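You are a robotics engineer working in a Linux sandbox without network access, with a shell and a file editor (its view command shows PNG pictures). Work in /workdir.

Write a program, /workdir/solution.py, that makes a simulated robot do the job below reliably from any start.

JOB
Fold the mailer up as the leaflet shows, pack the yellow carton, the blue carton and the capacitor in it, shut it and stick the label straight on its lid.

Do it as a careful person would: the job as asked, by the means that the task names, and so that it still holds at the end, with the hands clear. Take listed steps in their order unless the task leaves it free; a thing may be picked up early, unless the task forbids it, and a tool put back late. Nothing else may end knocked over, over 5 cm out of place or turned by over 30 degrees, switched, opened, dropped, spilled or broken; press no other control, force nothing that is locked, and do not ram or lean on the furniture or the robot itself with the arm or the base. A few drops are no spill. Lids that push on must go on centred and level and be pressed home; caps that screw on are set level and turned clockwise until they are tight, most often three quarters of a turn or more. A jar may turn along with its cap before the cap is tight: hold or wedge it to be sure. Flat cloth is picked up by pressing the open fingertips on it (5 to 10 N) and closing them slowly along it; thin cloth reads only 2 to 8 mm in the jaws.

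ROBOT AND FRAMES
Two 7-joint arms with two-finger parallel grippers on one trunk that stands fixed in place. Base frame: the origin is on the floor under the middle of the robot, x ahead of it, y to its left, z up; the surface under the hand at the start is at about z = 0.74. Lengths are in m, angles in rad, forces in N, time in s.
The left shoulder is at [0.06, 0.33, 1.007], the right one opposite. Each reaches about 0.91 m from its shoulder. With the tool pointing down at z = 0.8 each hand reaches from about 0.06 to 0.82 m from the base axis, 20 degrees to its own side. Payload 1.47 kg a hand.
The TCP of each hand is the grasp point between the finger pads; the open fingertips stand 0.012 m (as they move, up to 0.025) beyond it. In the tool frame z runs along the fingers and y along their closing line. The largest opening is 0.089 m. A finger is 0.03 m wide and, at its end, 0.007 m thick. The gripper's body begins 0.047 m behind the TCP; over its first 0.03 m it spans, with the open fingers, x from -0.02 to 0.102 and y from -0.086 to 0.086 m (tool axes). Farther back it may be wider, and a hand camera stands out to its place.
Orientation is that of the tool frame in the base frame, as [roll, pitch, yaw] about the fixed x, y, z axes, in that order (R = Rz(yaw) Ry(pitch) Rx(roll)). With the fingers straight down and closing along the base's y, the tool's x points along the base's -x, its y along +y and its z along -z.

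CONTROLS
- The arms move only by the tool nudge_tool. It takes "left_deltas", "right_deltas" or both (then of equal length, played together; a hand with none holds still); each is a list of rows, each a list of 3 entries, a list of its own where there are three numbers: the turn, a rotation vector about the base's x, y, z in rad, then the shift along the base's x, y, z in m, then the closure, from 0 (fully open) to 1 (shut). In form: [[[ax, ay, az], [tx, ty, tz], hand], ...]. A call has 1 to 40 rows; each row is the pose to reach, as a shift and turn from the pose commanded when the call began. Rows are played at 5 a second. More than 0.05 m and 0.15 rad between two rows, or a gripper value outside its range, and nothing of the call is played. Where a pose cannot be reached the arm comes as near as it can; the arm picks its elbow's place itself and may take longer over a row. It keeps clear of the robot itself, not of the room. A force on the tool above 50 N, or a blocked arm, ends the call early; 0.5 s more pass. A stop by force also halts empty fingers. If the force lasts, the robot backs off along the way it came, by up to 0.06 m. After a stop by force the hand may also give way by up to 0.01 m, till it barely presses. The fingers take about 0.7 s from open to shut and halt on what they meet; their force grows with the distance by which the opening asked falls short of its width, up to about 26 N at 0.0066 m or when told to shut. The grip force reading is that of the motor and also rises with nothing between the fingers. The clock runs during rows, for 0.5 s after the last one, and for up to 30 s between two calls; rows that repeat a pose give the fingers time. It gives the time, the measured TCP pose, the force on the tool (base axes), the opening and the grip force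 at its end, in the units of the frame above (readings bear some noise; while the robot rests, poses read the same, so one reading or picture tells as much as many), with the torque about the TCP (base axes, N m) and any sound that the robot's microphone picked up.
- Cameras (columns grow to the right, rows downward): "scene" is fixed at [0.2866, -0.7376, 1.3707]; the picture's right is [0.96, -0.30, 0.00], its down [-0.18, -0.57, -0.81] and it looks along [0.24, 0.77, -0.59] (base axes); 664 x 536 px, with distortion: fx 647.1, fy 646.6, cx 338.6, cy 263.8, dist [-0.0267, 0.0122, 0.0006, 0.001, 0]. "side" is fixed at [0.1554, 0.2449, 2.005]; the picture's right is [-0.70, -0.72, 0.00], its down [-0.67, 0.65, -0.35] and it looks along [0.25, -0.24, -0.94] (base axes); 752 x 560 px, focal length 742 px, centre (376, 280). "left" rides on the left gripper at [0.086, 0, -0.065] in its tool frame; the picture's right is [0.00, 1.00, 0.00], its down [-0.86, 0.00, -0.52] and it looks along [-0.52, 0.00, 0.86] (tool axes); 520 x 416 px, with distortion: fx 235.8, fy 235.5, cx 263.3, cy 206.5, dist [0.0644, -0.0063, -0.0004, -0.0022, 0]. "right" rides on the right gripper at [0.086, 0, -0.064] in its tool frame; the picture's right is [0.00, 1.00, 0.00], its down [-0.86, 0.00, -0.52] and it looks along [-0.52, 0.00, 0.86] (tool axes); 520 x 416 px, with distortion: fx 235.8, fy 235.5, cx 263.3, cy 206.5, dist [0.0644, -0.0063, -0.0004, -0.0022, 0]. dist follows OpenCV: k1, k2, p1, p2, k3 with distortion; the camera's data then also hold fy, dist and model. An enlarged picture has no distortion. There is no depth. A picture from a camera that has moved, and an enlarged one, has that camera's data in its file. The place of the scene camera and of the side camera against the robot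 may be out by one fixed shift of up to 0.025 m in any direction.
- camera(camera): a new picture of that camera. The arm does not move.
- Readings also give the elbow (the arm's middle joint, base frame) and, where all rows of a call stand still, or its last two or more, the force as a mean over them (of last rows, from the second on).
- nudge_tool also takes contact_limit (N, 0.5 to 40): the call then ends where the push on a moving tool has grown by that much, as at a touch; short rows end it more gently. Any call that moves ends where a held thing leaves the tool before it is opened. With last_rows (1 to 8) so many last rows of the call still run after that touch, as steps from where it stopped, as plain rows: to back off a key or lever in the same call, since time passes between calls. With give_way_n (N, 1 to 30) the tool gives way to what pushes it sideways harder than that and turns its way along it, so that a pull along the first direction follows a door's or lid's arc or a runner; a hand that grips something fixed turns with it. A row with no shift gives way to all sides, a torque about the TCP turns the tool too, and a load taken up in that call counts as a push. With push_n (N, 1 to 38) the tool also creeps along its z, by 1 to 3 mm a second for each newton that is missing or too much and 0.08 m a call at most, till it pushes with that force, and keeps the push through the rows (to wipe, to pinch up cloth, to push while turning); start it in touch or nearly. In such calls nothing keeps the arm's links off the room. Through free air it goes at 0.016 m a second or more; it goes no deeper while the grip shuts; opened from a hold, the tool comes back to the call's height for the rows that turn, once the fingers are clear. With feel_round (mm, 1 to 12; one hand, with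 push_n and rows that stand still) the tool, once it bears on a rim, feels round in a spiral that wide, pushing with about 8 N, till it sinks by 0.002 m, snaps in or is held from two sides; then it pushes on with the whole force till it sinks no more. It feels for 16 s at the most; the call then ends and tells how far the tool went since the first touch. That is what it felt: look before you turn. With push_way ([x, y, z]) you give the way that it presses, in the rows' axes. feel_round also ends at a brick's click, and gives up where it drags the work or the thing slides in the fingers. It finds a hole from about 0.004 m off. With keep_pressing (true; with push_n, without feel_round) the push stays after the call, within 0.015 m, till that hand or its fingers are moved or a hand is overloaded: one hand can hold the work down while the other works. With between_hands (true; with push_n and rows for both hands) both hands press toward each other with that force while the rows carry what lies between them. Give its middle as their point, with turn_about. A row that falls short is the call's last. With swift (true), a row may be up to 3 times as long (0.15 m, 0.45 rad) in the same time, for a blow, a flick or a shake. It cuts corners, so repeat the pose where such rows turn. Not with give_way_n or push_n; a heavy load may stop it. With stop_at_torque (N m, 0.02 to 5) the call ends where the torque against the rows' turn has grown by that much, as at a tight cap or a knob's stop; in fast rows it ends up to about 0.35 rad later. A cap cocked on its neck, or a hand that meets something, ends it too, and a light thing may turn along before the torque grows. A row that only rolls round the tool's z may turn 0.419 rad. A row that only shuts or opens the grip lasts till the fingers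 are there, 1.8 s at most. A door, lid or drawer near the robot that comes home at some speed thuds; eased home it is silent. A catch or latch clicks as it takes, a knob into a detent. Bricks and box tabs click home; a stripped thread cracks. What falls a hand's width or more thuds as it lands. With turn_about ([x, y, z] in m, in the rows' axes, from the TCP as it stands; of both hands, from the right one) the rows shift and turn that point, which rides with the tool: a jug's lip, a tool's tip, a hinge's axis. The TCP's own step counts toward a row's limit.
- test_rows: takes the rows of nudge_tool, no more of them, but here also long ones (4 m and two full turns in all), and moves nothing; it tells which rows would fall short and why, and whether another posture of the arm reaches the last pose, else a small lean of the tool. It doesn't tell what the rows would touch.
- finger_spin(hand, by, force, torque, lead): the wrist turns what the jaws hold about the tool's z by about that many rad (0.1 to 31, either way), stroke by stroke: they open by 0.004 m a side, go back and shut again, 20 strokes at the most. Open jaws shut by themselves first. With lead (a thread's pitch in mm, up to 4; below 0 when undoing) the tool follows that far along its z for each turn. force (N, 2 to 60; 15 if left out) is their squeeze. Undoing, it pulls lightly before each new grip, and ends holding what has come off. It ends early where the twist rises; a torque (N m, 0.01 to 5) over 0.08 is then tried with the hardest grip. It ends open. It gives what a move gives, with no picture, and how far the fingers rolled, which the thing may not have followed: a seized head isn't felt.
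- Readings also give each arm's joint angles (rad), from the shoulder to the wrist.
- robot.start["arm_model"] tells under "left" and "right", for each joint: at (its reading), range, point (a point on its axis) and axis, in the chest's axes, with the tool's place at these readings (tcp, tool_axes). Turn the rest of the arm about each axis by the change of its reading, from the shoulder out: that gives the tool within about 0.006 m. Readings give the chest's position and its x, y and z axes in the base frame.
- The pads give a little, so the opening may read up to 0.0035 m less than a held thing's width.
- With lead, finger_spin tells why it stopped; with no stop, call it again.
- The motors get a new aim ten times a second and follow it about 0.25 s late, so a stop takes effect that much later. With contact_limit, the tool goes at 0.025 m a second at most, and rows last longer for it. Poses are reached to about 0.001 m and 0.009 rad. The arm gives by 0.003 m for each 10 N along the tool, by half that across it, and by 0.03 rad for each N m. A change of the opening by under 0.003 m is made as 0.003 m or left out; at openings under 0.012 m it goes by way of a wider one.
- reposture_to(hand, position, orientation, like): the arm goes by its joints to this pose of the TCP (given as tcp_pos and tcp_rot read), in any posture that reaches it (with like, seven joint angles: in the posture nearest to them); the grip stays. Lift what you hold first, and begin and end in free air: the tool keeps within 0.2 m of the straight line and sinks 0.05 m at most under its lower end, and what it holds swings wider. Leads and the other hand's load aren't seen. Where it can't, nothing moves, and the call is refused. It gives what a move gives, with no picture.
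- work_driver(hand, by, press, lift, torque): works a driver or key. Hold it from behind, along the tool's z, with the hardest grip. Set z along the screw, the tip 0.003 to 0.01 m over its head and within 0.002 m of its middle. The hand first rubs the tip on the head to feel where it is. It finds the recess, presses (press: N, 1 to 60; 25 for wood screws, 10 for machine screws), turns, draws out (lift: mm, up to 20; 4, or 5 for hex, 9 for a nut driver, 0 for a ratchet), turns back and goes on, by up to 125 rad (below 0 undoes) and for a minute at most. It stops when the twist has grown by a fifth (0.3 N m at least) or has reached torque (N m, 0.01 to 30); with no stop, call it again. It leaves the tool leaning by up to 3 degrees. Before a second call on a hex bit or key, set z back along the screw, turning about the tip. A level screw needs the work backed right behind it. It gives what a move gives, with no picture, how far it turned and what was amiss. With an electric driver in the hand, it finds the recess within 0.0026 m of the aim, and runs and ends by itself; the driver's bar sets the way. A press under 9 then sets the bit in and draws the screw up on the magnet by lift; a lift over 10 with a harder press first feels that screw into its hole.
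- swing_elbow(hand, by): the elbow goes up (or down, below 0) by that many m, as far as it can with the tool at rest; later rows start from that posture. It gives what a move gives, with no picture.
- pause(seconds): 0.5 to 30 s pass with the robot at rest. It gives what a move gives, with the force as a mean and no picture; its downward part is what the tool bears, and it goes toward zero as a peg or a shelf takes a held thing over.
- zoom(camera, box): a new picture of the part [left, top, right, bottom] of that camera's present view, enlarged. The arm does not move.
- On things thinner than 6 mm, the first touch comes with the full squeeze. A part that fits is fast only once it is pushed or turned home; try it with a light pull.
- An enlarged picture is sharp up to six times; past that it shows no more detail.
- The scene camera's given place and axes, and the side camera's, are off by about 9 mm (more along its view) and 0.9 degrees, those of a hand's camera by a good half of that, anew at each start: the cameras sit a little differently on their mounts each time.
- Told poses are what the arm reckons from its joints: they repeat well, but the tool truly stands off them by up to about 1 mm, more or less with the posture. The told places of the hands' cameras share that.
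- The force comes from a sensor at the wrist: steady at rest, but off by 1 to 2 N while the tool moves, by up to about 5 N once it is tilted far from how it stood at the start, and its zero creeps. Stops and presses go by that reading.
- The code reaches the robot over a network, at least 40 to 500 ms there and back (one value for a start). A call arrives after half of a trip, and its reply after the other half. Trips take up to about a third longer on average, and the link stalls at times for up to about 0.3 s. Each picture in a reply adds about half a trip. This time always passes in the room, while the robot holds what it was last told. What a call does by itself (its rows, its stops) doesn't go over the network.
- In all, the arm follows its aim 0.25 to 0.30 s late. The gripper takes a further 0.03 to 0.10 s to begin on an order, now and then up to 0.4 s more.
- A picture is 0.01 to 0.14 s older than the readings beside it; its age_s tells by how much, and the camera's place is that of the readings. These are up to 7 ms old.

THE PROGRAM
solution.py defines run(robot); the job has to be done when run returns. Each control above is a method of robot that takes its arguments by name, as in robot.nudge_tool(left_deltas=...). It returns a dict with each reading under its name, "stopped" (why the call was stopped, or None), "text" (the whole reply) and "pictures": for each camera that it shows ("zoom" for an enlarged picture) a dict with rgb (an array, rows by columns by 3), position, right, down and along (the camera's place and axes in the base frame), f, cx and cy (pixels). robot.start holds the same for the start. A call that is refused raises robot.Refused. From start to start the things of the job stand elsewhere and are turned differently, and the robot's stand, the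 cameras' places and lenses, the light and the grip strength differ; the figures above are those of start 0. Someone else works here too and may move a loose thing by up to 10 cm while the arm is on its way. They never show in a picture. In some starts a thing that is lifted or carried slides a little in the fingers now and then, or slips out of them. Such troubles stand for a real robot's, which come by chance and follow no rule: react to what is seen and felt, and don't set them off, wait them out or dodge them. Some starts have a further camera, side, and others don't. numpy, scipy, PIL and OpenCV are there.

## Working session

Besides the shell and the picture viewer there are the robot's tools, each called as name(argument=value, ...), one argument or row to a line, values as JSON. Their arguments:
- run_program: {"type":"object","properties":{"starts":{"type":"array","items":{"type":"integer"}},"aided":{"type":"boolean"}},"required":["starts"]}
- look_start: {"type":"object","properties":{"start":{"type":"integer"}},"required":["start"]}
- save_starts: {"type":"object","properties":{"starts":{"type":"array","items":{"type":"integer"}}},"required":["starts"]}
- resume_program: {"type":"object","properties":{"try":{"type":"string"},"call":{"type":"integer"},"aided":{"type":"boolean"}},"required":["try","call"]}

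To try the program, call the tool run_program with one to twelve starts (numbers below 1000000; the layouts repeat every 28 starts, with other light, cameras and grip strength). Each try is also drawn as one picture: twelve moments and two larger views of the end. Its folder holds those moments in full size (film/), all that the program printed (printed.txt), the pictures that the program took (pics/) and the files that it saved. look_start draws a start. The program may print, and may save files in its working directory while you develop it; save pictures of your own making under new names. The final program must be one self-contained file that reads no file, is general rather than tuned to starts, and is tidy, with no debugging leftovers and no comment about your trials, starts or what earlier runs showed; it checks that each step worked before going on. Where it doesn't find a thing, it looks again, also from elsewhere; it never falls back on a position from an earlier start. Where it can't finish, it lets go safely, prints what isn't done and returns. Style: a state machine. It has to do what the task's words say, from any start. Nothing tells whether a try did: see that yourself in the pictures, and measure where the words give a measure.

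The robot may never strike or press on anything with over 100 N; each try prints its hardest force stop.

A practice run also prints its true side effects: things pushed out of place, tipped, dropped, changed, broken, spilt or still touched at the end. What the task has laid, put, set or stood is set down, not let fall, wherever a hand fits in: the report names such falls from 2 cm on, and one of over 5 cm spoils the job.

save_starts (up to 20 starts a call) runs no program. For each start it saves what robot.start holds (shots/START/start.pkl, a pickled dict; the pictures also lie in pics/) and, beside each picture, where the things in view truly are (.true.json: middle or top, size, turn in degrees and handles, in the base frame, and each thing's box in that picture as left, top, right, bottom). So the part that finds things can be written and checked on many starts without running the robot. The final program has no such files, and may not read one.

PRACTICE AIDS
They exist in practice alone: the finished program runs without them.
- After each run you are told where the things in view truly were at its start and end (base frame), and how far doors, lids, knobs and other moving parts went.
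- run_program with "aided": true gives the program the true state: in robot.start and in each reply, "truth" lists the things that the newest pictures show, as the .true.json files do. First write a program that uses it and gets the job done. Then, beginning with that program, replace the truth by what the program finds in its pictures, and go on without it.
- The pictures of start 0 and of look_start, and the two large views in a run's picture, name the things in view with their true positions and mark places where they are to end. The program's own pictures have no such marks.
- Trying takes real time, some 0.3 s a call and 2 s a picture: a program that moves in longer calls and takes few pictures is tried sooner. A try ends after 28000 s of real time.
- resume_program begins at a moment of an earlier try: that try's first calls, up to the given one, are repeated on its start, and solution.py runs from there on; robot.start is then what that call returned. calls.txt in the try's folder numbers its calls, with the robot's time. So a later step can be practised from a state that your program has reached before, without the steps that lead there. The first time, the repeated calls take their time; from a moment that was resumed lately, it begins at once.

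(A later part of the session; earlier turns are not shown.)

```bash
cd /workdir && cat dev/folds.py
```

```text
# ---------------------------------------------------------------- hand poses for folding
# Spins in the mailer's frame: the hand's camera toward the robot, away from it, on the hand's own side or on the other.
FACING, AWAY = {'left': -90.0, 'right': 270.0}, 90.0
OUTWARD = {'left': 180.0, 'right': 0.0}
INWARD = {'left': 0.0, 'right': 180.0}
# The label's place on the lid, where along it the fingertips pinch it, and how steeply they point when they lay it.
LABEL_U, PINCH, LABEL_PITCH = 20.0, -22.0, 22.0
FINGERTIP = [(x, y, 0) for x in (-15, 15) for y in (-6.5, 6.5)]


def touching(box, panel, flat, spin, lean, points=FINGERTIP, centre=(0, 0, 0)):
    """The pose with the foremost of these points of the shut fingers on a panel's outer face."""
    inward = box.frame.axes @ box.inward(panel)
    pose = box.frame.pose(box.place(panel, [*flat, 0.0]), spin, lean, 0, centre)
    return pose.moved(-inward * ((np.array(points) - centre) @ pose.axes.T @ inward).max())


def off_table(pose):
    """The pose, raised if need be until the shut fingertips are as high above the table as the card is thick."""
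    lowest = pose.at[2] + ((FINGERTIP - pose.point) @ pose.axes[2]).min()
    return pose.moved(UP * lack(lowest, TABLE_Z + CARD))


def pin_pose(box, u, v, spin, lean):
    """Shut fingers whose lowest corner stands on the flat card."""
    return off_table(box.frame.pose((u, v, 0), spin, lean))


def base_pin_pose(box):
    return pin_pose(box, 42, -5, OUTWARD['right'], (15, -4))


def rim_pose(box):
    """The right hand's shut fingers on the front wall's top edge."""
    return box.frame.pose((62, -52.5, 61), FACING['right'], (16, -18), 0, (-8, -6.5, 0))


def edge_pose(box, angle, overlap, lift=0.0):
    """The left hand's near pad against the front edge, which it raises round the back crease."""
    reach = 2 * HALF_V + WALL - overlap
    return box.frame.pose((FRONT_EDGE[0], HALF_V - reach * cos(angle), reach * sin(angle) + lift),
                          OUTWARD['left'], (0, -4), FULL_GAP, (0, -FULL_GAP / 2, 0))


def ramp_pose(box, angle, back_off=0.0, tipped=0.0):
    """The same pad as a ramp under the front wall, the base tipped up by that much. Close to the chest it leans less."""
    reach, lean = 2 * HALF_V + back_off, np.interp(box.frame.origin[0], [420, 480], [31, 45])
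    at = FRONT_EDGE[0], HALF_V - reach * cos(tipped) - 42 * cos(angle + tipped), reach * sin(tipped) + 42 * sin(angle + tipped)
    return box.frame.pose(at, OUTWARD['left'], (0, -lean), FULL_GAP, (0, -FULL_GAP / 2, 0))


def behind_lid(box, hand, panel, flat, lean):
    """Shut fingers, camera uppermost, on the outside of the back wall, the lid or the tuck flap."""
    y = -SIDES[hand]
    return off_table(touching(box, panel, flat, INWARD[hand], lean, FINGERTIP + [(15, 9 * y, -22)], (15, 6.5 * y, 0)))


def lid_pose(box, hand, back, lid=0.0, out=0.0):
    """A finger that reaches in from the side behind the tuck flap, and so turns the back wall."""
    s, w = SIDES[hand], np.clip((back - 90) / 35, 0, 1)
    return behind_lid(box.folded({'back': back, 'lid': lid, 'tuck': 2}), hand, 'tuck',
                      (s * (55 - 25 * w + out), HALF_V + 175), (s * (45 - 30 * w), 10 * w - 5))


def way_behind_lid(box, hand, back):
    beside = lid_pose(box, hand, back, out=45)
    return [beside.moved(box.frame.axes @ (SIDES[hand] * 45, 0, 85)), beside, lid_pose(box, hand, back)]


def back_pose(box, back, height):
    """The left hand on the outside of the back wall or the lid, at this distance from the back crease."""
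    w = np.clip((height - 50) / 125, 0, 1)
    panel = 'back' if height < WALL else 'lid' if height < WALL + LID else 'tuck'
    return behind_lid(box.folded({'back': back, 'lid': 10 * w, 'tuck': 2 * w}), 'left', panel,
                      (-30, HALF_V + height), (-15 * w, 14 - 9 * w))


def front_pose(box, angle):
    return touching(box.folded({'front': angle}), 'front', (30, -HALF_V - 44), FACING['left'], (-10, -15), centre=(-15, 0, 0))


def wall_pose(box, hand, wall):
    """Open fingers on both sides of the front wall, or of the side wall next to the hand."""
    s = SIDES[hand]
    if wall == 'side':
        return box.frame.pose((s * 82.5, -19, 41), FACING[hand], (0, -21), 34)
    at = box.folded({'front': 88}).place('front', (s * 45, -HALF_V - 34, CARD / 2))
    return box.frame.pose(at, OUTWARD[hand], (s * 20, -2), 40)


def ear_pose(box, side, end, angle):
    s, name = SIDES[side], f'{side} {end} ear'
    if end == 'back':
        lean = s * np.interp(angle, [45, 100, 150], [35, 25, 15]), np.interp(angle, [20, 100, 150], [0, -12, -15])
        flat = s * (EAR_U + np.interp(angle, [45, 90], [40, 34])), HALF_V + 11
    else:
        lean = s * np.interp(angle, [0, 100, 150], [20, 22, 15]), 0
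        flat = s * (EAR_U + 34), -HALF_V - 11
    return touching(box.folded({name: angle}), name, flat, FACING[side], lean)


def side_pose(box, side, outer, curl):
    """Shut fingers on the inner wall's back, with the side raised by `outer` and curled over by `curl`.

    As the wall curls, the hand rights itself and turns, ready to straddle it.
    """
    s, reach, w = SIDES[side], np.interp(outer, [35, 65], [52, 44]), np.interp(curl, [20, 75], [1, 0])
    box = box.folded({side + ' outer': outer, side + ' top': curl / 2, side + ' inner': curl / 2})
    return touching(box, side + ' inner', (s * (151.4 + reach), 0), FACING[side] - 90 * s * w, (s * 30 * w, -6), centre=(8 * w, 0, 0))


def straddle_pose(box, side, inside, outside, z):
    """Fingers astride a side wall, their pads at these distances from the mailer's middle."""
    return box.frame.pose((SIDES[side] * (inside + outside) / 2, 0, z), FACING[side], (0, -6), outside - inside)


def roll_pose(box, side, dip, outside):
    """Astride the side wall, the inner finger on the inner wall, which hangs by `dip` below the level."""
    return straddle_pose(box, side, 79.3 - 44 * cos(dip) - 1.5 * sin(dip), outside, 62.1 - 44 * sin(dip) + 1.5 * cos(dip))


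def wing_pose(box, side, angle):
    s, name = SIDES[side], side + ' wing'
    lean = s * np.interp(angle, [45, 100, 160], [35, 28, 20]), np.interp(angle, [20, 100, 160], [0, -15, -28])
    box = box.folded({name: angle, 'lid': box.angles['lid'] + np.interp(angle, [0, 90, 160], [6, 0, -8])})
    return touching(box, name, (s * (WING_U + 33), 145.4), FACING[side], lean)


def tuck_pose(box, lid, tuck, gap):
    """The left hand's fingers on both sides of the tuck flap."""
    at = box.folded({'lid': lid, 'tuck': tuck}).place('tuck', (-30, 235.2, CARD / 2))
    return box.frame.pose(at, OUTWARD['left'], (0, 1 - lid - tuck), gap)


def vee_pose(box, lid, tuck, reach, gap=None):
    """The left hand's near fingertip on the tuck flap, `reach` from its crease, and the far one on the lid."""
    box = box.folded({'lid': lid, 'tuck': tuck})
    near = box.place('tuck', (-38, 210.2 + reach, 0)) + [0, 7 * (lid + tuck < 91), 0]
    lean = max(0.0, lid + tuck / 2 - 90)
    across, normal = np.array([0, cos(lean), sin(lean)]), box.inward('lid')
    if gap is None:
        gap = min(FULL_GAP, (box.place('lid', (-38, 110.4, 0)) - near) @ normal / (across @ normal))
    return box.frame.pose(near + across * gap / 2 - 2 * UP, OUTWARD['left'], (0, -lean), gap)


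def shutting_pose(box, lid, reach, gap=FULL_GAP):
    """The left hand's far fingertip on the lid, `reach` from its crease."""
    at = box.folded({'lid': lid}).place('lid', (-38, 110.4 + reach, 0))
    return box.frame.pose(at - [0, gap / 2, 2], OUTWARD['left'], (0, 0), gap)


def label_pose(frame, pitch, v, z, gap):
    """The right hand's fingers one above the other, pointing along a label at this frame; v and z are the lower tip's."""
    return frame.pose((0, v + sin(pitch) * gap / 2, z + cos(pitch) * gap / 2), 180, (0, pitch - 90), gap)
```

```bash
cd /workdir && cat dev/motion.py
```

```text
import re

import cv2
import numpy as np
from scipy.spatial.transform import Rotation

# Lengths are in mm and angles in degrees; metres and radians appear only at the robot's interface.
HANDS = ('left', 'right')
SIDES = {'left': -1, 'right': 1}
OTHER = {'left': 'right', 'right': 'left'}
TABLE_Z = 740.0
FULL_GAP = 89.0
UP = np.array([0.0, 0.0, 1.0])
LEFT_TOOL, TOUCHED = 'left the tool', 'as much as was asked'


def sin(a):
    return np.sin(np.radians(a))


def cos(a):
    return np.cos(np.radians(a))


def wrap(a):
    return (a + 180.0) % 360.0 - 180.0


def unit(v):
    v = np.asarray(v, float)
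    return v / np.linalg.norm(v)


def turn(vector):
    """Rotation matrix of a rotation vector in degrees."""
    return cv2.Rodrigues(np.radians(np.asarray(vector, float)))[0]


def yaw_matrix(a):
    return np.array([[cos(a), -sin(a), 0.0], [sin(a), cos(a), 0.0], [0.0, 0.0, 1.0]])


def tip_reach(gap):
    """How far the fingertips stand beyond the TCP at this opening."""
    return np.sqrt(55.0 ** 2 - (gap / 2 - 9.0) ** 2) - 29.9


def spin_and_lean(axes, near):
    """Splits a hand's orientation into its lean and the spin that lies closest to `near`."""
    back = -axes[:, 2]
    lean = back[:2] / max(np.hypot(*back[:2]), 1e-9) * np.degrees(np.arccos(np.clip(back[2], -1, 1)))
    level = turn([lean[1], -lean[0], 0]) @ axes
    return near + wrap(np.degrees(np.arctan2(level[1, 0], level[0, 0])) - near), lean


class Pose:
    """A hand's pose: where its working point is, how it is turned and how far it is open.

    spin is the bearing of the hand's camera and is not wrapped, so that it also tells which way
    round the wrist has to roll. lean is the tilt of the hand's body, as a horizontal vector.
    point is the working point in tool axes, from the middle between the fingertips.
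    """

    def __init__(self, at, spin, lean=(0, 0), gap=0.0, point=(0, 0, 0)):
        self.at = np.array(at, float)
        self.spin = float(spin)
        self.lean = np.array(lean, float)
        self.gap = float(gap)
        self.point = np.array(point, float)

    @property
    def axes(self):
        return turn([-self.lean[1], self.lean[0], 0]) @ yaw_matrix(self.spin) @ np.diag([1.0, -1.0, -1.0])

    @property
    def tcp(self):
        return self.at - self.axes @ (self.point + UP * tip_reach(self.gap))

    def but(self, **changes):
        return Pose(**{**vars(self), **changes})

    def moved(self, shift):
        return self.but(at=self.at + shift)

    def about(self, point):
        """The same pose, described by another working point."""
        return self.but(at=self.at + self.axes @ (np.asarray(point) - self.point), point=point)

    def turned(self, vector, centre):
        """The pose swung by a rotation vector round a point."""
        spin, lean = spin_and_lean(turn(vector) @ self.axes, self.spin)
        return self.but(at=centre + turn(vector) @ (self.at - centre), spin=spin, lean=lean)

    def toward(self, other, share):
        return Pose(**{k: v + (getattr(other, k) - v) * share for k, v in vars(self).items()})


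class Frame:
    """A frame that lies on the table."""

    def __init__(self, x, y, yaw, z=TABLE_Z):
        self.origin = np.array([x, y, z], float)
        self.yaw = wrap(float(yaw))
        self.axes = yaw_matrix(yaw)

    def world(self, p):
        return self.origin + np.asarray(p, float) @ self.axes.T

    def local(self, p):
        return (np.asarray(p, float) - self.origin) @ self.axes

    def pose(self, at, spin, lean=(0, 0), gap=0.0, point=(0, 0, 0)):
        return Pose(self.world(at), spin + self.yaw, self.axes[:2, :2] @ lean, gap, point)


class Setback(Exception):
    """A step has not gone as it should. `redo` names an earlier state to go back to."""

    def __init__(self, reason, redo=None):
        super().__init__(reason)
        self.redo = redo


class OutOfReach(Setback):
    """An arm does not get to a pose from the posture that it is in."""


def check(condition, complaint, redo=None):
    if not condition:
        raise Setback(complaint, redo)


def shoulder(hand):
    return np.array([60.0, -330.0 * SIDES[hand], 1007.0])


def heading(hand, point):
    way = point - shoulder(hand)
    return np.degrees(np.arctan2(way[..., 1], way[..., 0]))


def overreach(hand, tip, pointing):
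    """By how much a fingertip's place and direction lie beyond what the arm reaches with ease."""
    wrist = tip - 271 * pointing - shoulder(hand)
    along = (wrist * pointing).sum(-1)
    across = np.sqrt(np.maximum((wrist ** 2).sum(-1) - along ** 2, 0))
    return np.maximum(np.hypot(along, across - 76) - 622, 0)


def within_reach(hand, pose):
    """The pose, drawn toward the shoulder if the arm would be stretched there."""
    tip = pose.about((0, 0, 0)).at
    inward = unit((shoulder(hand) - tip) * [1, 1, 0])
    return pose.moved(inward * 1.3 * overreach(hand, tip - 15 * inward, pose.axes[:, 2]))


def easy_spin(hand, spin, at, limit=150.0):
    """The spin nearest to this one that keeps the wrist's roll away from its stops."""
    middle = heading(hand, at)
    return float(np.clip(spin, middle - limit, middle + limit))


class Arms:
    """Moves the two hands through lists of poses and keeps the latest readings."""

    def __init__(self, robot):
        self.robot = robot
        self.reply = robot.start
        self.aim, self.bearing, self.clicks = {}, {}, 0
        for hand in HANDS:
            self.aim[hand] = self.measured(hand)

    def gap(self, hand):
        return 1000 * self.reply[hand + '_finger_gap']

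    def force(self, hand):
        return np.array(self.reply.get(hand + '_mean force', self.reply[hand + '_force']))

    def measured(self, hand):
        axes = Rotation.from_euler('xyz', self.reply[hand + '_tcp_rot']).as_matrix()
        tcp = 1000 * np.array(self.reply[hand + '_tcp_pos'])
        near = heading(hand, tcp) - SIDES[hand] * np.degrees(self.reply[hand + '_joint angles'][6])
        gap = np.clip(self.gap(hand), 0, FULL_GAP)
        return Pose(tcp + axes[:, 2] * tip_reach(gap), *spin_and_lean(axes, near), gap)

    def resync(self, hand):
        """Take the measured pose as the commanded one, keeping the opening that was asked for."""
        old, now = self.aim[hand], self.measured(hand)
        tip = now.tcp + now.axes[:, 2] * tip_reach(old.gap)
        self.aim[hand] = now.but(at=tip, gap=old.gap).about(old.point)

    def awkward(self, hand, elbow):
        """Whether the shoulder has wound itself up, or the elbow is not on the side that is wanted."""
        swing, raised, twist = np.degrees(self.reply[hand + '_joint angles'][:3])
        return max(abs(swing - 20), abs(twist)) > 105 or elbow != 0 and elbow * sin(raised) * sin(twist) < 0.3

    def reposture(self, hand, pose, elbow=0):
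        """Go to a pose with the elbow up (0), out to the side (1) or in toward the chest (-1)."""
        way, s = heading(hand, pose.at), SIDES[hand]
        like = [s * way + 70 * elbow, -15 - 25 * abs(elbow), -55 * elbow, 124, -32 * elbow, 77, s * (way - pose.spin) + 28 * elbow]
        try:
            self.reply = self.robot.reposture_to(hand=hand, position=(pose.tcp / 1000).tolist(), like=np.radians(like).tolist(),
                                                 orientation=Rotation.from_matrix(pose.axes).as_euler('xyz').tolist())
        except self.robot.Refused:
            return
        self.resync(hand)

    def rows(self, paths, step, swing):
        here = {hand: self.aim[hand] for hand in paths}
        rows = {hand: [] for hand in paths}
        for k in range(max(map(len, paths.values()))):
            goal = {hand: path[min(k, len(path) - 1)] for hand, path in paths.items()}
            count = 1
            for hand, b in goal.items():
                a = here[hand] = here[hand].about(b.point)
                angle = abs(b.spin - a.spin) + np.linalg.norm(b.lean - a.lean)
                way = np.linalg.norm(b.at - a.at) + np.radians(angle) * np.linalg.norm(b.tcp - b.at)
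                only_rolls = np.linalg.norm(b.tcp - a.tcp) + np.linalg.norm(b.lean - a.lean) < 1e-3
                count = max(count, abs(b.spin - a.spin) / 23 if only_rolls else max(way / step, angle / swing))
            count = int(np.ceil(count - 1e-6))
            for hand, b in goal.items():
                rows[hand] += [here[hand].toward(b, (i + 1) / count) for i in range(count)]
            here = goal
        return rows

    def deltas(self, hand, poses):
        start = self.aim[hand]
        return [[Rotation.from_matrix(p.axes @ start.axes.T).as_rotvec().tolist(),
                 ((p.tcp - start.tcp) / 1000).tolist(), float(np.clip(1 - p.gap / FULL_GAP, 0, 1))] for p in poses]

    def attempt(self, paths, step=36.0, swing=8.0, dwell=1, **options):
        """Play a list of poses for each hand named. Gives the reason of a stop and the rows that are left."""
        rows = self.rows(paths, step, swing)
        count = max(map(len, rows.values()))
        for k in range(0, count + dwell, 40):
            part = {hand: (r + r[-1:] * dwell)[k:k + 40] for hand, r in rows.items()}
            self.reply = self.robot.nudge_tool(**{h + '_deltas': self.deltas(h, r) for h, r in part.items()}, **options)
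            self.aim.update({hand: r[-1] for hand, r in part.items()})
            self.clicks += self.reply['text'].count('click')
            stop = self.reply['stopped'] or ' '.join(re.findall(r'.*short by.*', self.reply['text']))
            if stop:
                row = re.search(r'row (\d+)', stop)
                done = min(k + (int(row.group(1)) if row else 1), count) - 1
                self.aim.update({hand: r[done] for hand, r in rows.items()})
                for hand in HANDS:
                    if hand + ' hand' in stop or self.reply['stopped'] and (hand in paths or LEFT_TOOL not in stop):
                        self.resync(hand)
                return stop, {hand: r[done + (not self.reply['stopped']):] for hand, r in rows.items()}
        return None, {}

    def move(self, paths, carrying=False, leeway=6.0, **options):
        """Move each hand named to a pose or through a list of poses. Tells whether a touch has ended the move.

        Any other stop is a setback, but for card that slips off an empty hand, or a row that is short by under `leeway`.
        """
        paths = {hand: path if isinstance(path, list) else [path] for hand, path in paths.items()}
        for _ in range(16):
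            stop, paths = self.attempt(paths, **options)
            if not stop or TOUCHED in stop:
                return bool(stop)
            if self.reply['stopped'] and (carrying or LEFT_TOOL not in stop):
                self.bearing.clear()
                break
            if any(max(1000 * float(way), 60 * float(angle)) > leeway
                   for way, angle in re.findall(r'short by ([\d.]+) m and ([\d.]+) rad', stop)):
                break
            if not all(paths.values()):
                return False
        raise Setback(stop) if self.reply['stopped'] else OutOfReach(stop)

    def can_reach(self, hand, poses):
        return 'short' not in self.robot.test_rows(**{hand + '_deltas': self.deltas(hand, poses)})['text']

    def bear(self, hand, force):
        """Press straight down and keep pressing. The shift makes up for the arm's sideways give."""
        shift = unit((shoulder(hand) - self.aim[hand].at) * [1, 1, 0]) * 0.3 * force
        self.move({hand: self.aim[hand].moved(shift)}, step=1.2, dwell=6,
                  push_n=force, push_way=[0, 0, -1], keep_pressing=True)
        self.bearing[hand] = shift, force

    def ease(self, hand):
        """Take the pressure off without dragging what lies under the hand."""
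        if hand in self.bearing:
            shift, force = self.bearing.pop(hand)
            self.move({hand: self.aim[hand].moved(UP * 0.65 * force - shift)}, step=6)
            self.resync(hand)

    def wait(self, seconds):
        self.reply = self.robot.pause(seconds=seconds)
```

```bash
cd /workdir && sed -n 1,400p dev/job.py
```

```text
# ---------------------------------------------------------------- the job
FLOOR = Frame(0, 0, 0)
# Each state: what it achieves, the method that does it, and that method's arguments.
STATES = {
    'survey': ('find the things on the table', 'survey'),
    'align': ('lay the blank out in front of the robot', 'align'),
    'crease': ('raise the front and the back wall off the table', 'start_creases'),
    'lid': ('raise the lid off the table', 'raise_lid'),
    'back': ('fold the back wall up', 'fold_back'),
    'front': ('fold the front wall up', 'fold_front'),
    'right ears': ('fold the right ears in', 'fold_ears', 'right'),
    'left ears': ('fold the left ears in', 'fold_ears', 'left'),
    'left side': ('raise the left side', 'raise_side', 'left'),
    'left lock': ('roll the left side wall in', 'roll_side', 'left'),
    'right side': ('raise the right side', 'raise_side', 'right'),
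    'right lock': ('roll the right side wall in', 'roll_side', 'right'),
    'yellow': ('pack the yellow carton', 'pack', 'yellow carton', -47.5),
    'blue': ('pack the blue carton', 'pack', 'blue carton', 45.0),
    'capacitor': ('pack the capacitor', 'pack', 'capacitor', -2.0),
    'right wing': ('fold the right wing in', 'fold_wing', 'right'),
    'left wing': ('fold the left wing in', 'fold_wing', 'left'),
    'tuck': ('fold the tuck flap in', 'fold_tuck'),
    'shut': ('shut the lid', 'shut_lid'),
    'peel': ('take the label off its feeder', 'peel_label'),
    'stick': ('stick the label straight on the lid', 'stick_label'),
    'smooth': ('press the label down', 'smooth_label')}
TRIES = 6
# How far from the mailer's middle the items may reach without meeting a wing or the tuck flap.
ROOM_INSIDE = 71.0, 46.0


class Job:
    def __init__(self, robot):
        self.robot = robot
        self.arms = Arms(robot)
        self.eyes = Eyes(robot, self.arms)
        self.place = Frame(470, 0, -90)
        self.mailer = self.table = self.label = self.hold = None
        self.items, self.working, self.unsure = {}, (), False

    def run(self, state='survey'):
        order, failures = list(STATES), dict.fromkeys(STATES, 0)
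        while state:
            try:
                self.enter(state)
                state = dict(zip(order, order[1:])).get(state)
            except (Setback, self.robot.Refused) as trouble:
                print(f'{state}: {trouble}')
                failures[state] += 1
                self.withdraw()
                if failures[state] >= TRIES:
                    print('Not done:', '; '.join(STATES[name][0] for name in order[order.index(state):]))
                    return
                state = getattr(trouble, 'redo', None) or state
        print('The mailer is folded, packed, shut and labelled.')

    def enter(self, state):
        _, method, *arguments = STATES[state]
        if self.unsure and state != 'survey':
            self.look({name: self.mailer.angles[name] for name in self.working})
        self.working, self.unsure = (), False
        getattr(self, method)(*arguments)

    # ------------------------------------------------------------ getting about
    def resting(self, hand, spin, gap=0.0):
        at = self.place.world((SIDES[hand] * 230, -80, 260))
        return Pose(at, easy_spin(hand, spin, at), gap=gap)

    def travel(self, paths, elbow=0, **options):
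        """From free air to the given poses, by way of the resting places.

        There the wrists roll, an arm takes the posture that its work needs, and an idle hand waits.
        """
        arms, ways = self.arms, {}
        for hand, now in arms.aim.items():
            if hand not in paths and now.at[2] > TABLE_Z + 200 and np.linalg.norm(now.at - self.resting(hand, now.spin).at) > 40:
                ways[hand] = [self.resting(hand, now.spin)]
        for hand, path in paths.items():
            side = 1 if SIDES[hand] * (path[-1].spin - heading(hand, path[-1].at)) > 122 else elbow
            if arms.awkward(hand, side):
                self.rest(*ways, *paths)
                arms.reposture(hand, self.resting(hand, path[0].spin), side)
        for hand, path in paths.items():
            ways[hand] = [self.resting(hand, pose.spin, path[0].gap) for pose in (arms.aim[hand], path[0])] + path
        arms.move(ways, **options)

    def view_from(self, poses):
        self.travel({hand: [within_reach(hand, pose)] for hand, pose in poses.items()}, leeway=60)

    def rest(self, *hands):
        poses = {hand: self.resting(hand, self.arms.aim[hand].spin) for hand in hands}
        try:
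            self.arms.move(poses)
        except OutOfReach:
            for hand, pose in poses.items():
                self.arms.reposture(hand, pose)

    def rise(self, hand):
        pose = self.arms.aim[hand]
        self.arms.move({hand: within_reach(hand, pose.moved(UP * max(TABLE_Z + 240 - pose.at[2], 0)))}, leeway=40)

    def along(self, u, v, z):
        return self.mailer.frame.axes @ (u, v, z)

    def back_out(self, hand):
        """Let go of whatever is between the fingers, draw them out lengthwise and go up."""
        arms = self.arms
        arms.ease(hand)
        pose = arms.aim[hand]
        if arms.gap(hand) > pose.gap + 1.2:
            pose = pose.but(gap=min(arms.gap(hand) + (10 if arms.gap(hand) > 20 else 30), FULL_GAP))
            arms.move({hand: pose})
        if pose.at[2] < TABLE_Z + 230:
            arms.move({hand: pose.moved(-45 * pose.axes[:, 2])}, leeway=20)
            self.rise(hand)
        self.rest(hand)

    def withdraw(self):
        """Take both hands away from the work after a setback, the holding one last."""
        for hand in sorted(HANDS, key=lambda h: bool(self.hold) and h == self.hold[0]):
            for _ in range(3):
                try:
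                    self.back_out(hand)
                    break
                except (Setback, self.robot.Refused):
                    self.arms.resync(hand)
        self.hold, self.unsure = None, True

    # ------------------------------------------------------------ holding the mailer
    def release(self):
        if self.hold:
            self.back_out(self.hold[0])
            self.hold = None

    def pin(self, hand, pose, force):
        self.travel({hand: [pose.moved(UP * 110), pose.moved(UP * 30), pose.moved(UP * 1.5)]})
        self.arms.bear(hand, force)

    def hold_side_panel(self):
        if self.hold != ('right', 'panel'):
            self.release()
            self.hold = 'right', 'panel'
            self.pin('right', pin_pose(self.mailer, 165, 0, AWAY, (15, 0)), 26)

    def hold_rim(self):
        if self.hold != ('right', 'rim'):
            if self.astray():
                self.hold_wall('right', 'side')
            self.release()
            self.hold = 'right', 'rim'
            self.pin('right', rim_pose(self.mailer), 11)
            self.look()

    def astray(self):
        frame = self.mailer.frame
        return np.linalg.norm(frame.origin - self.place.origin) > 35 or abs(wrap(frame.yaw - self.place.yaw)) > 10

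    def hold_wall(self, hand, wall):
        """Grip the front or a side wall, draw the mailer back to its place if it has strayed, and press it down."""
        if self.hold == (hand, wall):
            return
        self.release()
        arms, self.hold = self.arms, (hand, wall)
        pose = wall_pose(self.mailer, hand, wall)
        above = pose.moved(-40 * pose.axes[:, 2])
        self.travel({hand: [within_reach(hand, above.moved(UP * 90)), above, pose]})
        arms.move({hand: pose.but(gap=0)})
        check(abs(arms.gap(hand) - (10.5 if wall == 'side' else 3.5)) < 2.5, f'the fingers are not on the {wall} wall')
        if self.astray():
            self.mailer = Mailer(self.place, self.mailer.angles)
            arms.move({hand: wall_pose(self.mailer, hand, wall).but(gap=0)}, step=8, swing=3)
        arms.bear(hand, 12)
        self.assume({'front': 88})
        self.look(facing=wall == 'front')

    # ------------------------------------------------------------ looking
    def station(self, hand, target, distance, facing):
        s = SIDES[hand]
        tilt, spin = ((s * 8, -20), FACING[hand] - s * 28) if facing else ((s * 38, -12), OUTWARD[hand])
        return self.eyes.aimed(hand, target, self.place.axes[:2, :2] @ tilt, distance, spin + self.place.yaw)

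    def look(self, expected=(), slack=4.0, facing=False):
        """Measure the mailer with the free hands' cameras. `expected` guesses at folds that have changed."""
        expected = dict(expected)
        guess = self.mailer.folded(expected)
        hands = [hand for hand in HANDS if not self.hold or hand != self.hold[0]]
        for slack, give in ((slack, 3.0), (30.0, 15.0), (6.0, 8.0), (30.0, 15.0), (6.0, 8.0)):
            flat = guess.angles['back'] < 60
            target = guess.frame.world(MIDDLE if flat else (0, 15, 50))
            self.view_from({hand: self.station(hand, target, 400 if flat else 345, facing) for hand in hands})
            views = [self.eyes.shoot(hand, guess.solids(), 15 + 5 * slack) for hand in hands]
            creases = {**dict.fromkeys(guess.springy(), give), **dict.fromkeys(expected, 30.0)}
            seen, fit = fit_mailer(views, guess, slack, creases)
            if slack > 20:
                guess = Mailer(seen.frame, guess.angles)
            elif fit.support > 0.5:
                self.mailer = seen
                return seen.angles
        raise Setback('the mailer does not look as it should')

    def assume(self, angles):
        self.mailer = self.mailer.folded(angles)

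    def overview(self, stations):
        views = []
        for x, y, z, lean in stations:
            self.arms.move({hand: FLOOR.pose((x, -s * y, z), s * 180, (lean, 0)) for hand, s in SIDES.items()})
            views += [self.eyes.shoot(hand) for hand in HANDS]
        return views

    def look_at_label(self):
        for distance in (210, 340, 210):
            at = self.label.frame.origin
            spin = heading('right', at) - 60
            self.view_from({'right': self.eyes.aimed('right', at, (-8, -8), distance, spin, FULL_GAP)})
            views = [self.eyes.shoot('right', self.label.solids(), 0.45 * distance)]
            label, fit = fit_item(views, 'label', find_label(views)[1], 8)
            if fit.support > 0.6:
                moved, self.label = np.linalg.norm(label.frame.origin - at), label
                if distance == 210 and moved < 45:
                    return
        raise Setback('the label is not to be seen on its feeder')

    def survey(self):
        for hand, s in SIDES.items():
            self.arms.reposture(hand, FLOOR.pose((380, -s * 200, 350), s * 180, gap=FULL_GAP))
        views = []
        for stations in (((340, 200, 350, 6), (560, 200, 330, -10)), ((420, 330, 380, 0), (520, 110, 380, -8))):
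            views += self.overview(stations)
            found = [find_blank(views), find_label(views)] + [find_item(views, name, IN_REACH) for name in ITEMS]
            if min(score for score, _ in found) > 0.35:
                break
        else:
            raise Setback('not all the things of the job are to be seen')
        self.mailer, self.label, *items = (thing for _, thing in found)
        self.view_from({hand: self.eyes.aimed(hand, self.mailer.frame.world(MIDDLE), (-12, -36 * s), 440, -90 * s)
                        for hand, s in SIDES.items()})
        views += [self.eyes.shoot(hand, self.mailer.solids(), 50) for hand in HANDS]
        self.mailer, self.eyes.errors, fit = calibrate(views, self.mailer)
        check(fit.support > 0.75, 'the pictures of the blank disagree')
        for view in views:
            view.correct(self.eyes.errors[view.hand])
        self.items = {name: fit_item(views[:-2], name, item, 8)[0] for name, item in zip(ITEMS, items)}
        self.look_at_label()
        things = [self.mailer, *self.items.values()]
        nearest = min([self.mailer.frame.world(MIDDLE)[0]] + [item.frame.origin[0] for item in self.items.values()])
        clutter = find_clutter(views[:-2], [solid for thing in things for solid in thing.solids()])
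        self.table = Table(find_table_edge(views[:-2], nearest - 15), clutter, self.label)
        self.place = self.table.work_place(self.mailer, list(self.items.values()))

    def search(self, name, hand):
        """Look for an item from high up, at first round where it was, then all over the table."""
        at = self.items[name].frame.origin
        for target, radius in ((at, 190), (self.place.world((SIDES[hand] * 220, 100, 0)), 900)):
            views = []
            for tilt, spin in (((-18, 0), -130), ((-5, 22), 90)):
                self.view_from({hand: self.eyes.aimed(hand, target, np.multiply(tilt, (1, -SIDES[hand])), 370, -spin * SIDES[hand])})
                views.append(self.eyes.shoot(hand))
            score, item = find_item(views, name, IN_REACH & (np.linalg.norm(GRID - at[:2], axis=2) < radius))
            if score > 0.35:
                self.items[name] = fit_item(views, name, item, 8)[0]
                return
        raise Setback(f'the {name} is not to be seen')

    # ------------------------------------------------------------ moving items
    def others(self, name):
        return [item for other, item in self.items.items() if other != name]

    def tall_room(self):
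        return distance_to(cells_of([s[:, :2] for s in self.mailer.solids() if s[:, 2].max() > TABLE_Z + 40], (0, 0, 0)))

    def fetch(self, name, for_packing, shallow=False):
        """Take hold of an item. Gives the hand, and whether the item can go into the mailer like that."""
        hands = HANDS
        for _ in range(5):
            believed = self.items[name]
            grasps = {h: self.table.grasp(h, believed, self.others(name), self.tall_room(), for_packing) for h in hands}
            hand = min(grasps, key=lambda h: grasps[h][0])
            (_, pose, packable), hands = grasps[hand], [hand]
            self.travel({hand: [within_reach(hand, pose.moved(UP * 235)), pose.moved(UP * 80)]}, leeway=25)
            self.items[name], fit = fit_item([self.eyes.shoot(hand, believed.solids(), 45)], name, believed, 8)
            shift = (self.items[name].frame.origin - believed.frame.origin)[:2]
            swing = wrap(self.items[name].frame.yaw - believed.frame.yaw)
            if fit.support > 0.35 and np.linalg.norm(shift) < 14 and abs(swing) < 15:
                break
            self.rise(hand)
            if fit.support <= 0.35:
                self.search(name, hand)
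        else:
            raise Setback(f'the {name} is not where it is expected')
        width, pose = pose.gap - 16, pose.turned(UP * swing, pose.at).moved([*shift, 2.5 * shallow])
        self.arms.move({hand: pose.moved(UP * 32)}, step=18)
        check(not self.arms.move({hand: pose}, step=5, contact_limit=8), f'a finger has met something at the {name}')
        self.arms.move({hand: pose.but(gap=width - 7)})
        check(abs(self.arms.gap(hand) - width + 1) < 4, f'the {name} is not between the fingers')
        return hand, packable

    def put_down(self, name, hand, goal, way_in=()):
        """Carry the item low over the table, along `way_in` if there is one, and set it down. If stopped, put it back."""
        arms, item, start, width = self.arms, self.items[name], self.arms.aim[hand], self.arms.gap(hand)
        lifted = start.moved(UP * 27)
        way = [lifted, *self.table.carry_way(hand, lifted, [*way_in, goal][0], self.tall_room()), *way_in]
        try:
            arms.move({hand: way}, carrying=True, step=24)
            check(abs(arms.gap(hand) - width) < 4, f'the {name} has slipped')
            arms.move({hand: goal}, step=5, contact_limit=5)
            check(arms.aim[hand].at[2] < goal.at[2] + 12, f'something is in the way of the {name}')
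        except Setback:
            if abs(arms.gap(hand) - width) < 4:
                passed = np.argmin([np.linalg.norm(pose.at - arms.aim[hand].at) for pose in way])
                arms.move({hand: way[passed::-1]}, carrying=True, step=24)
                arms.move({hand: start}, step=5, contact_limit=5)
            raise
        finally:
            end = arms.aim[hand]
            self.items[name] = self.lying(name, *end.at[:2], item.frame.yaw + end.spin - start.spin)
        arms.move({hand: end.but(gap=width + 6)})
        arms.move({hand: arms.aim[hand].moved(UP * 32)}, step=12)

    def lying(self, name, x, y, yaw):
        on_card = lookup(cells_of([solid[:, :2] for solid in self.mailer.solids()], (0, 0, 0)), np.array([x, y]))
        return Item(Frame(x, y, yaw, TABLE_Z + CARD * on_card), ITEMS[name])

    def set_aside(self, name, hand, taken, near):
        pose = self.arms.aim[hand]
        spot = self.table.parking_place(hand, taken, self.others(name), near)
        down = pose.but(at=np.r_[spot[:2], TABLE_Z + pose.at[2] - self.items[name].frame.origin[2] + 0.5])
        self.put_down(name, hand, down)
        self.rise(hand)

    def put_in(self, name, u):
        """Carry an item over a side wall and set it down on the mailer's floor."""
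        hand, packable = self.fetch(name, True, shallow=abs(u) < 23)
        s, frame, pose = SIDES[hand], self.mailer.frame, self.arms.aim[hand]
        if not packable:
            self.set_aside(name, hand, cells_of([rectangle(360, 260, 0, 30)], frame_values(frame)), frame.world((s * 250, 0, 0)))
            raise Setback(f'the {name} has to be taken anew')
        lean, height = np.linalg.norm(pose.lean), pose.at[2] - self.items[name].frame.origin[2]

        def carry(u, v, z):
            return frame.pose((u, v, height + z), FACING[hand], (0, -lean), pose.gap)

        v = 0.7 * lean - 10
        self.put_down(name, hand, carry(u, v, CARD + 0.5),
                      [carry(s * 175, v - 12, 27), carry(s * 150, v - 8, 80), carry(u, v, 80), carry(u, v, 68)])
        return hand

    def reach_in(self, hand, path, **options):
        """Take the shut fingers into the mailer and along a path of points in its frame."""
        poses = [self.mailer.frame.pose(at, FACING[hand], (0, -6 - max(at[1], 0))) for at in path]
        if self.arms.aim[hand].at[2] > TABLE_Z + 100:
            self.travel({hand: [poses[0].moved(self.along(0, -25, 180))]})
        self.arms.move({hand: poses[0].moved(UP * 28)}, step=15)
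        check(not self.arms.move({hand: poses[0]}, step=5, contact_limit=6), 'there is no room for the fingers in the mailer')
        self.arms.move({hand: poses}, step=6, **options)
        self.arms.resync(hand)
        self.arms.move({hand: poses[-1].moved(UP * 30)}, step=15)

    def shift_item(self, name, hand, goal):
        """Push an item toward a side wall, which also squares it. Any other way, draw it by its top."""
        frame, item = self.mailer.frame, self.items[name]
        corners = frame.local(item.solids()[0])
        (u, v, _), way = corners.mean(0), np.sign(goal)
        if abs(goal) > 23 and way * (goal - u) > -2 and np.abs(corners[:, 1]).max() < ROOM_INSIDE[1]:
            start, end = u - way * (np.ptp(corners[:, 0]) / 2 + 14), goal - way * (min(item.size[:2]) / 2 + 6.5)
            self.reach_in(hand, [(a, np.clip(v - 2, -20, 6), 14) for a in (start, end, end - 5 * way)])
        else:
            top, v, near = CARD + item.size[2] + 4, 0.0, np.clip(v, -20, 6) - v
            self.reach_in(hand, [(u, corners[:, 1].mean() + near, top)] * 6 + [(goal, near, top)], push_n=3, push_way=[0, 0, -1])
        self.items[name] = self.lying(name, *frame.world((goal, v, 0))[:2], item.frame.yaw)

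    def look_inside(self, name, hand):
        """Measure an item that is believed to lie in the mailer. Gives its corners in the mailer's frame."""
        frame, item = self.mailer.frame, self.items[name]
        if self.arms.aim[hand].at[2] < TABLE_Z + 200:
            self.arms.move({hand: self.arms.aim[hand].moved(self.along(0, -15, 60))})
            self.rise(hand)
        self.view_from({hand: self.eyes.aimed(hand, frame.world((0, -8, 10)), self.along(SIDES[hand] * 8, -5, 0)[:2], 330,
                                              OUTWARD[hand] + frame.yaw, FULL_GAP)})
        views = [self.eyes.shoot(hand, self.mailer.solids()[:1], 70)]
        self.items[name], fit = fit_item(views, name, item, 8)
        if fit.support < 0.3:
            self.search(name, hand)
        return frame.local(self.items[name].solids()[0])

    def pack(self, name, goal):
        """Set an item down between the side walls, where the hand fits in, and push it on to its place."""
        self.release()
        hand, half = 'left', min(ITEMS[name][:2]) / 2
        if self.near_mailer(name, 60):
            self.look_inside(name, hand)
        if not self.near_mailer(name, 0):
            hand = self.put_in(name, np.clip(goal, -23, 23))
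            if abs(goal) > 23:
                self.shift_item(name, hand, goal)
        for _ in range(4):
            corners = self.look_inside(name, hand)
            check(self.near_mailer(name, 0), f'the {name} is not in the mailer')
```

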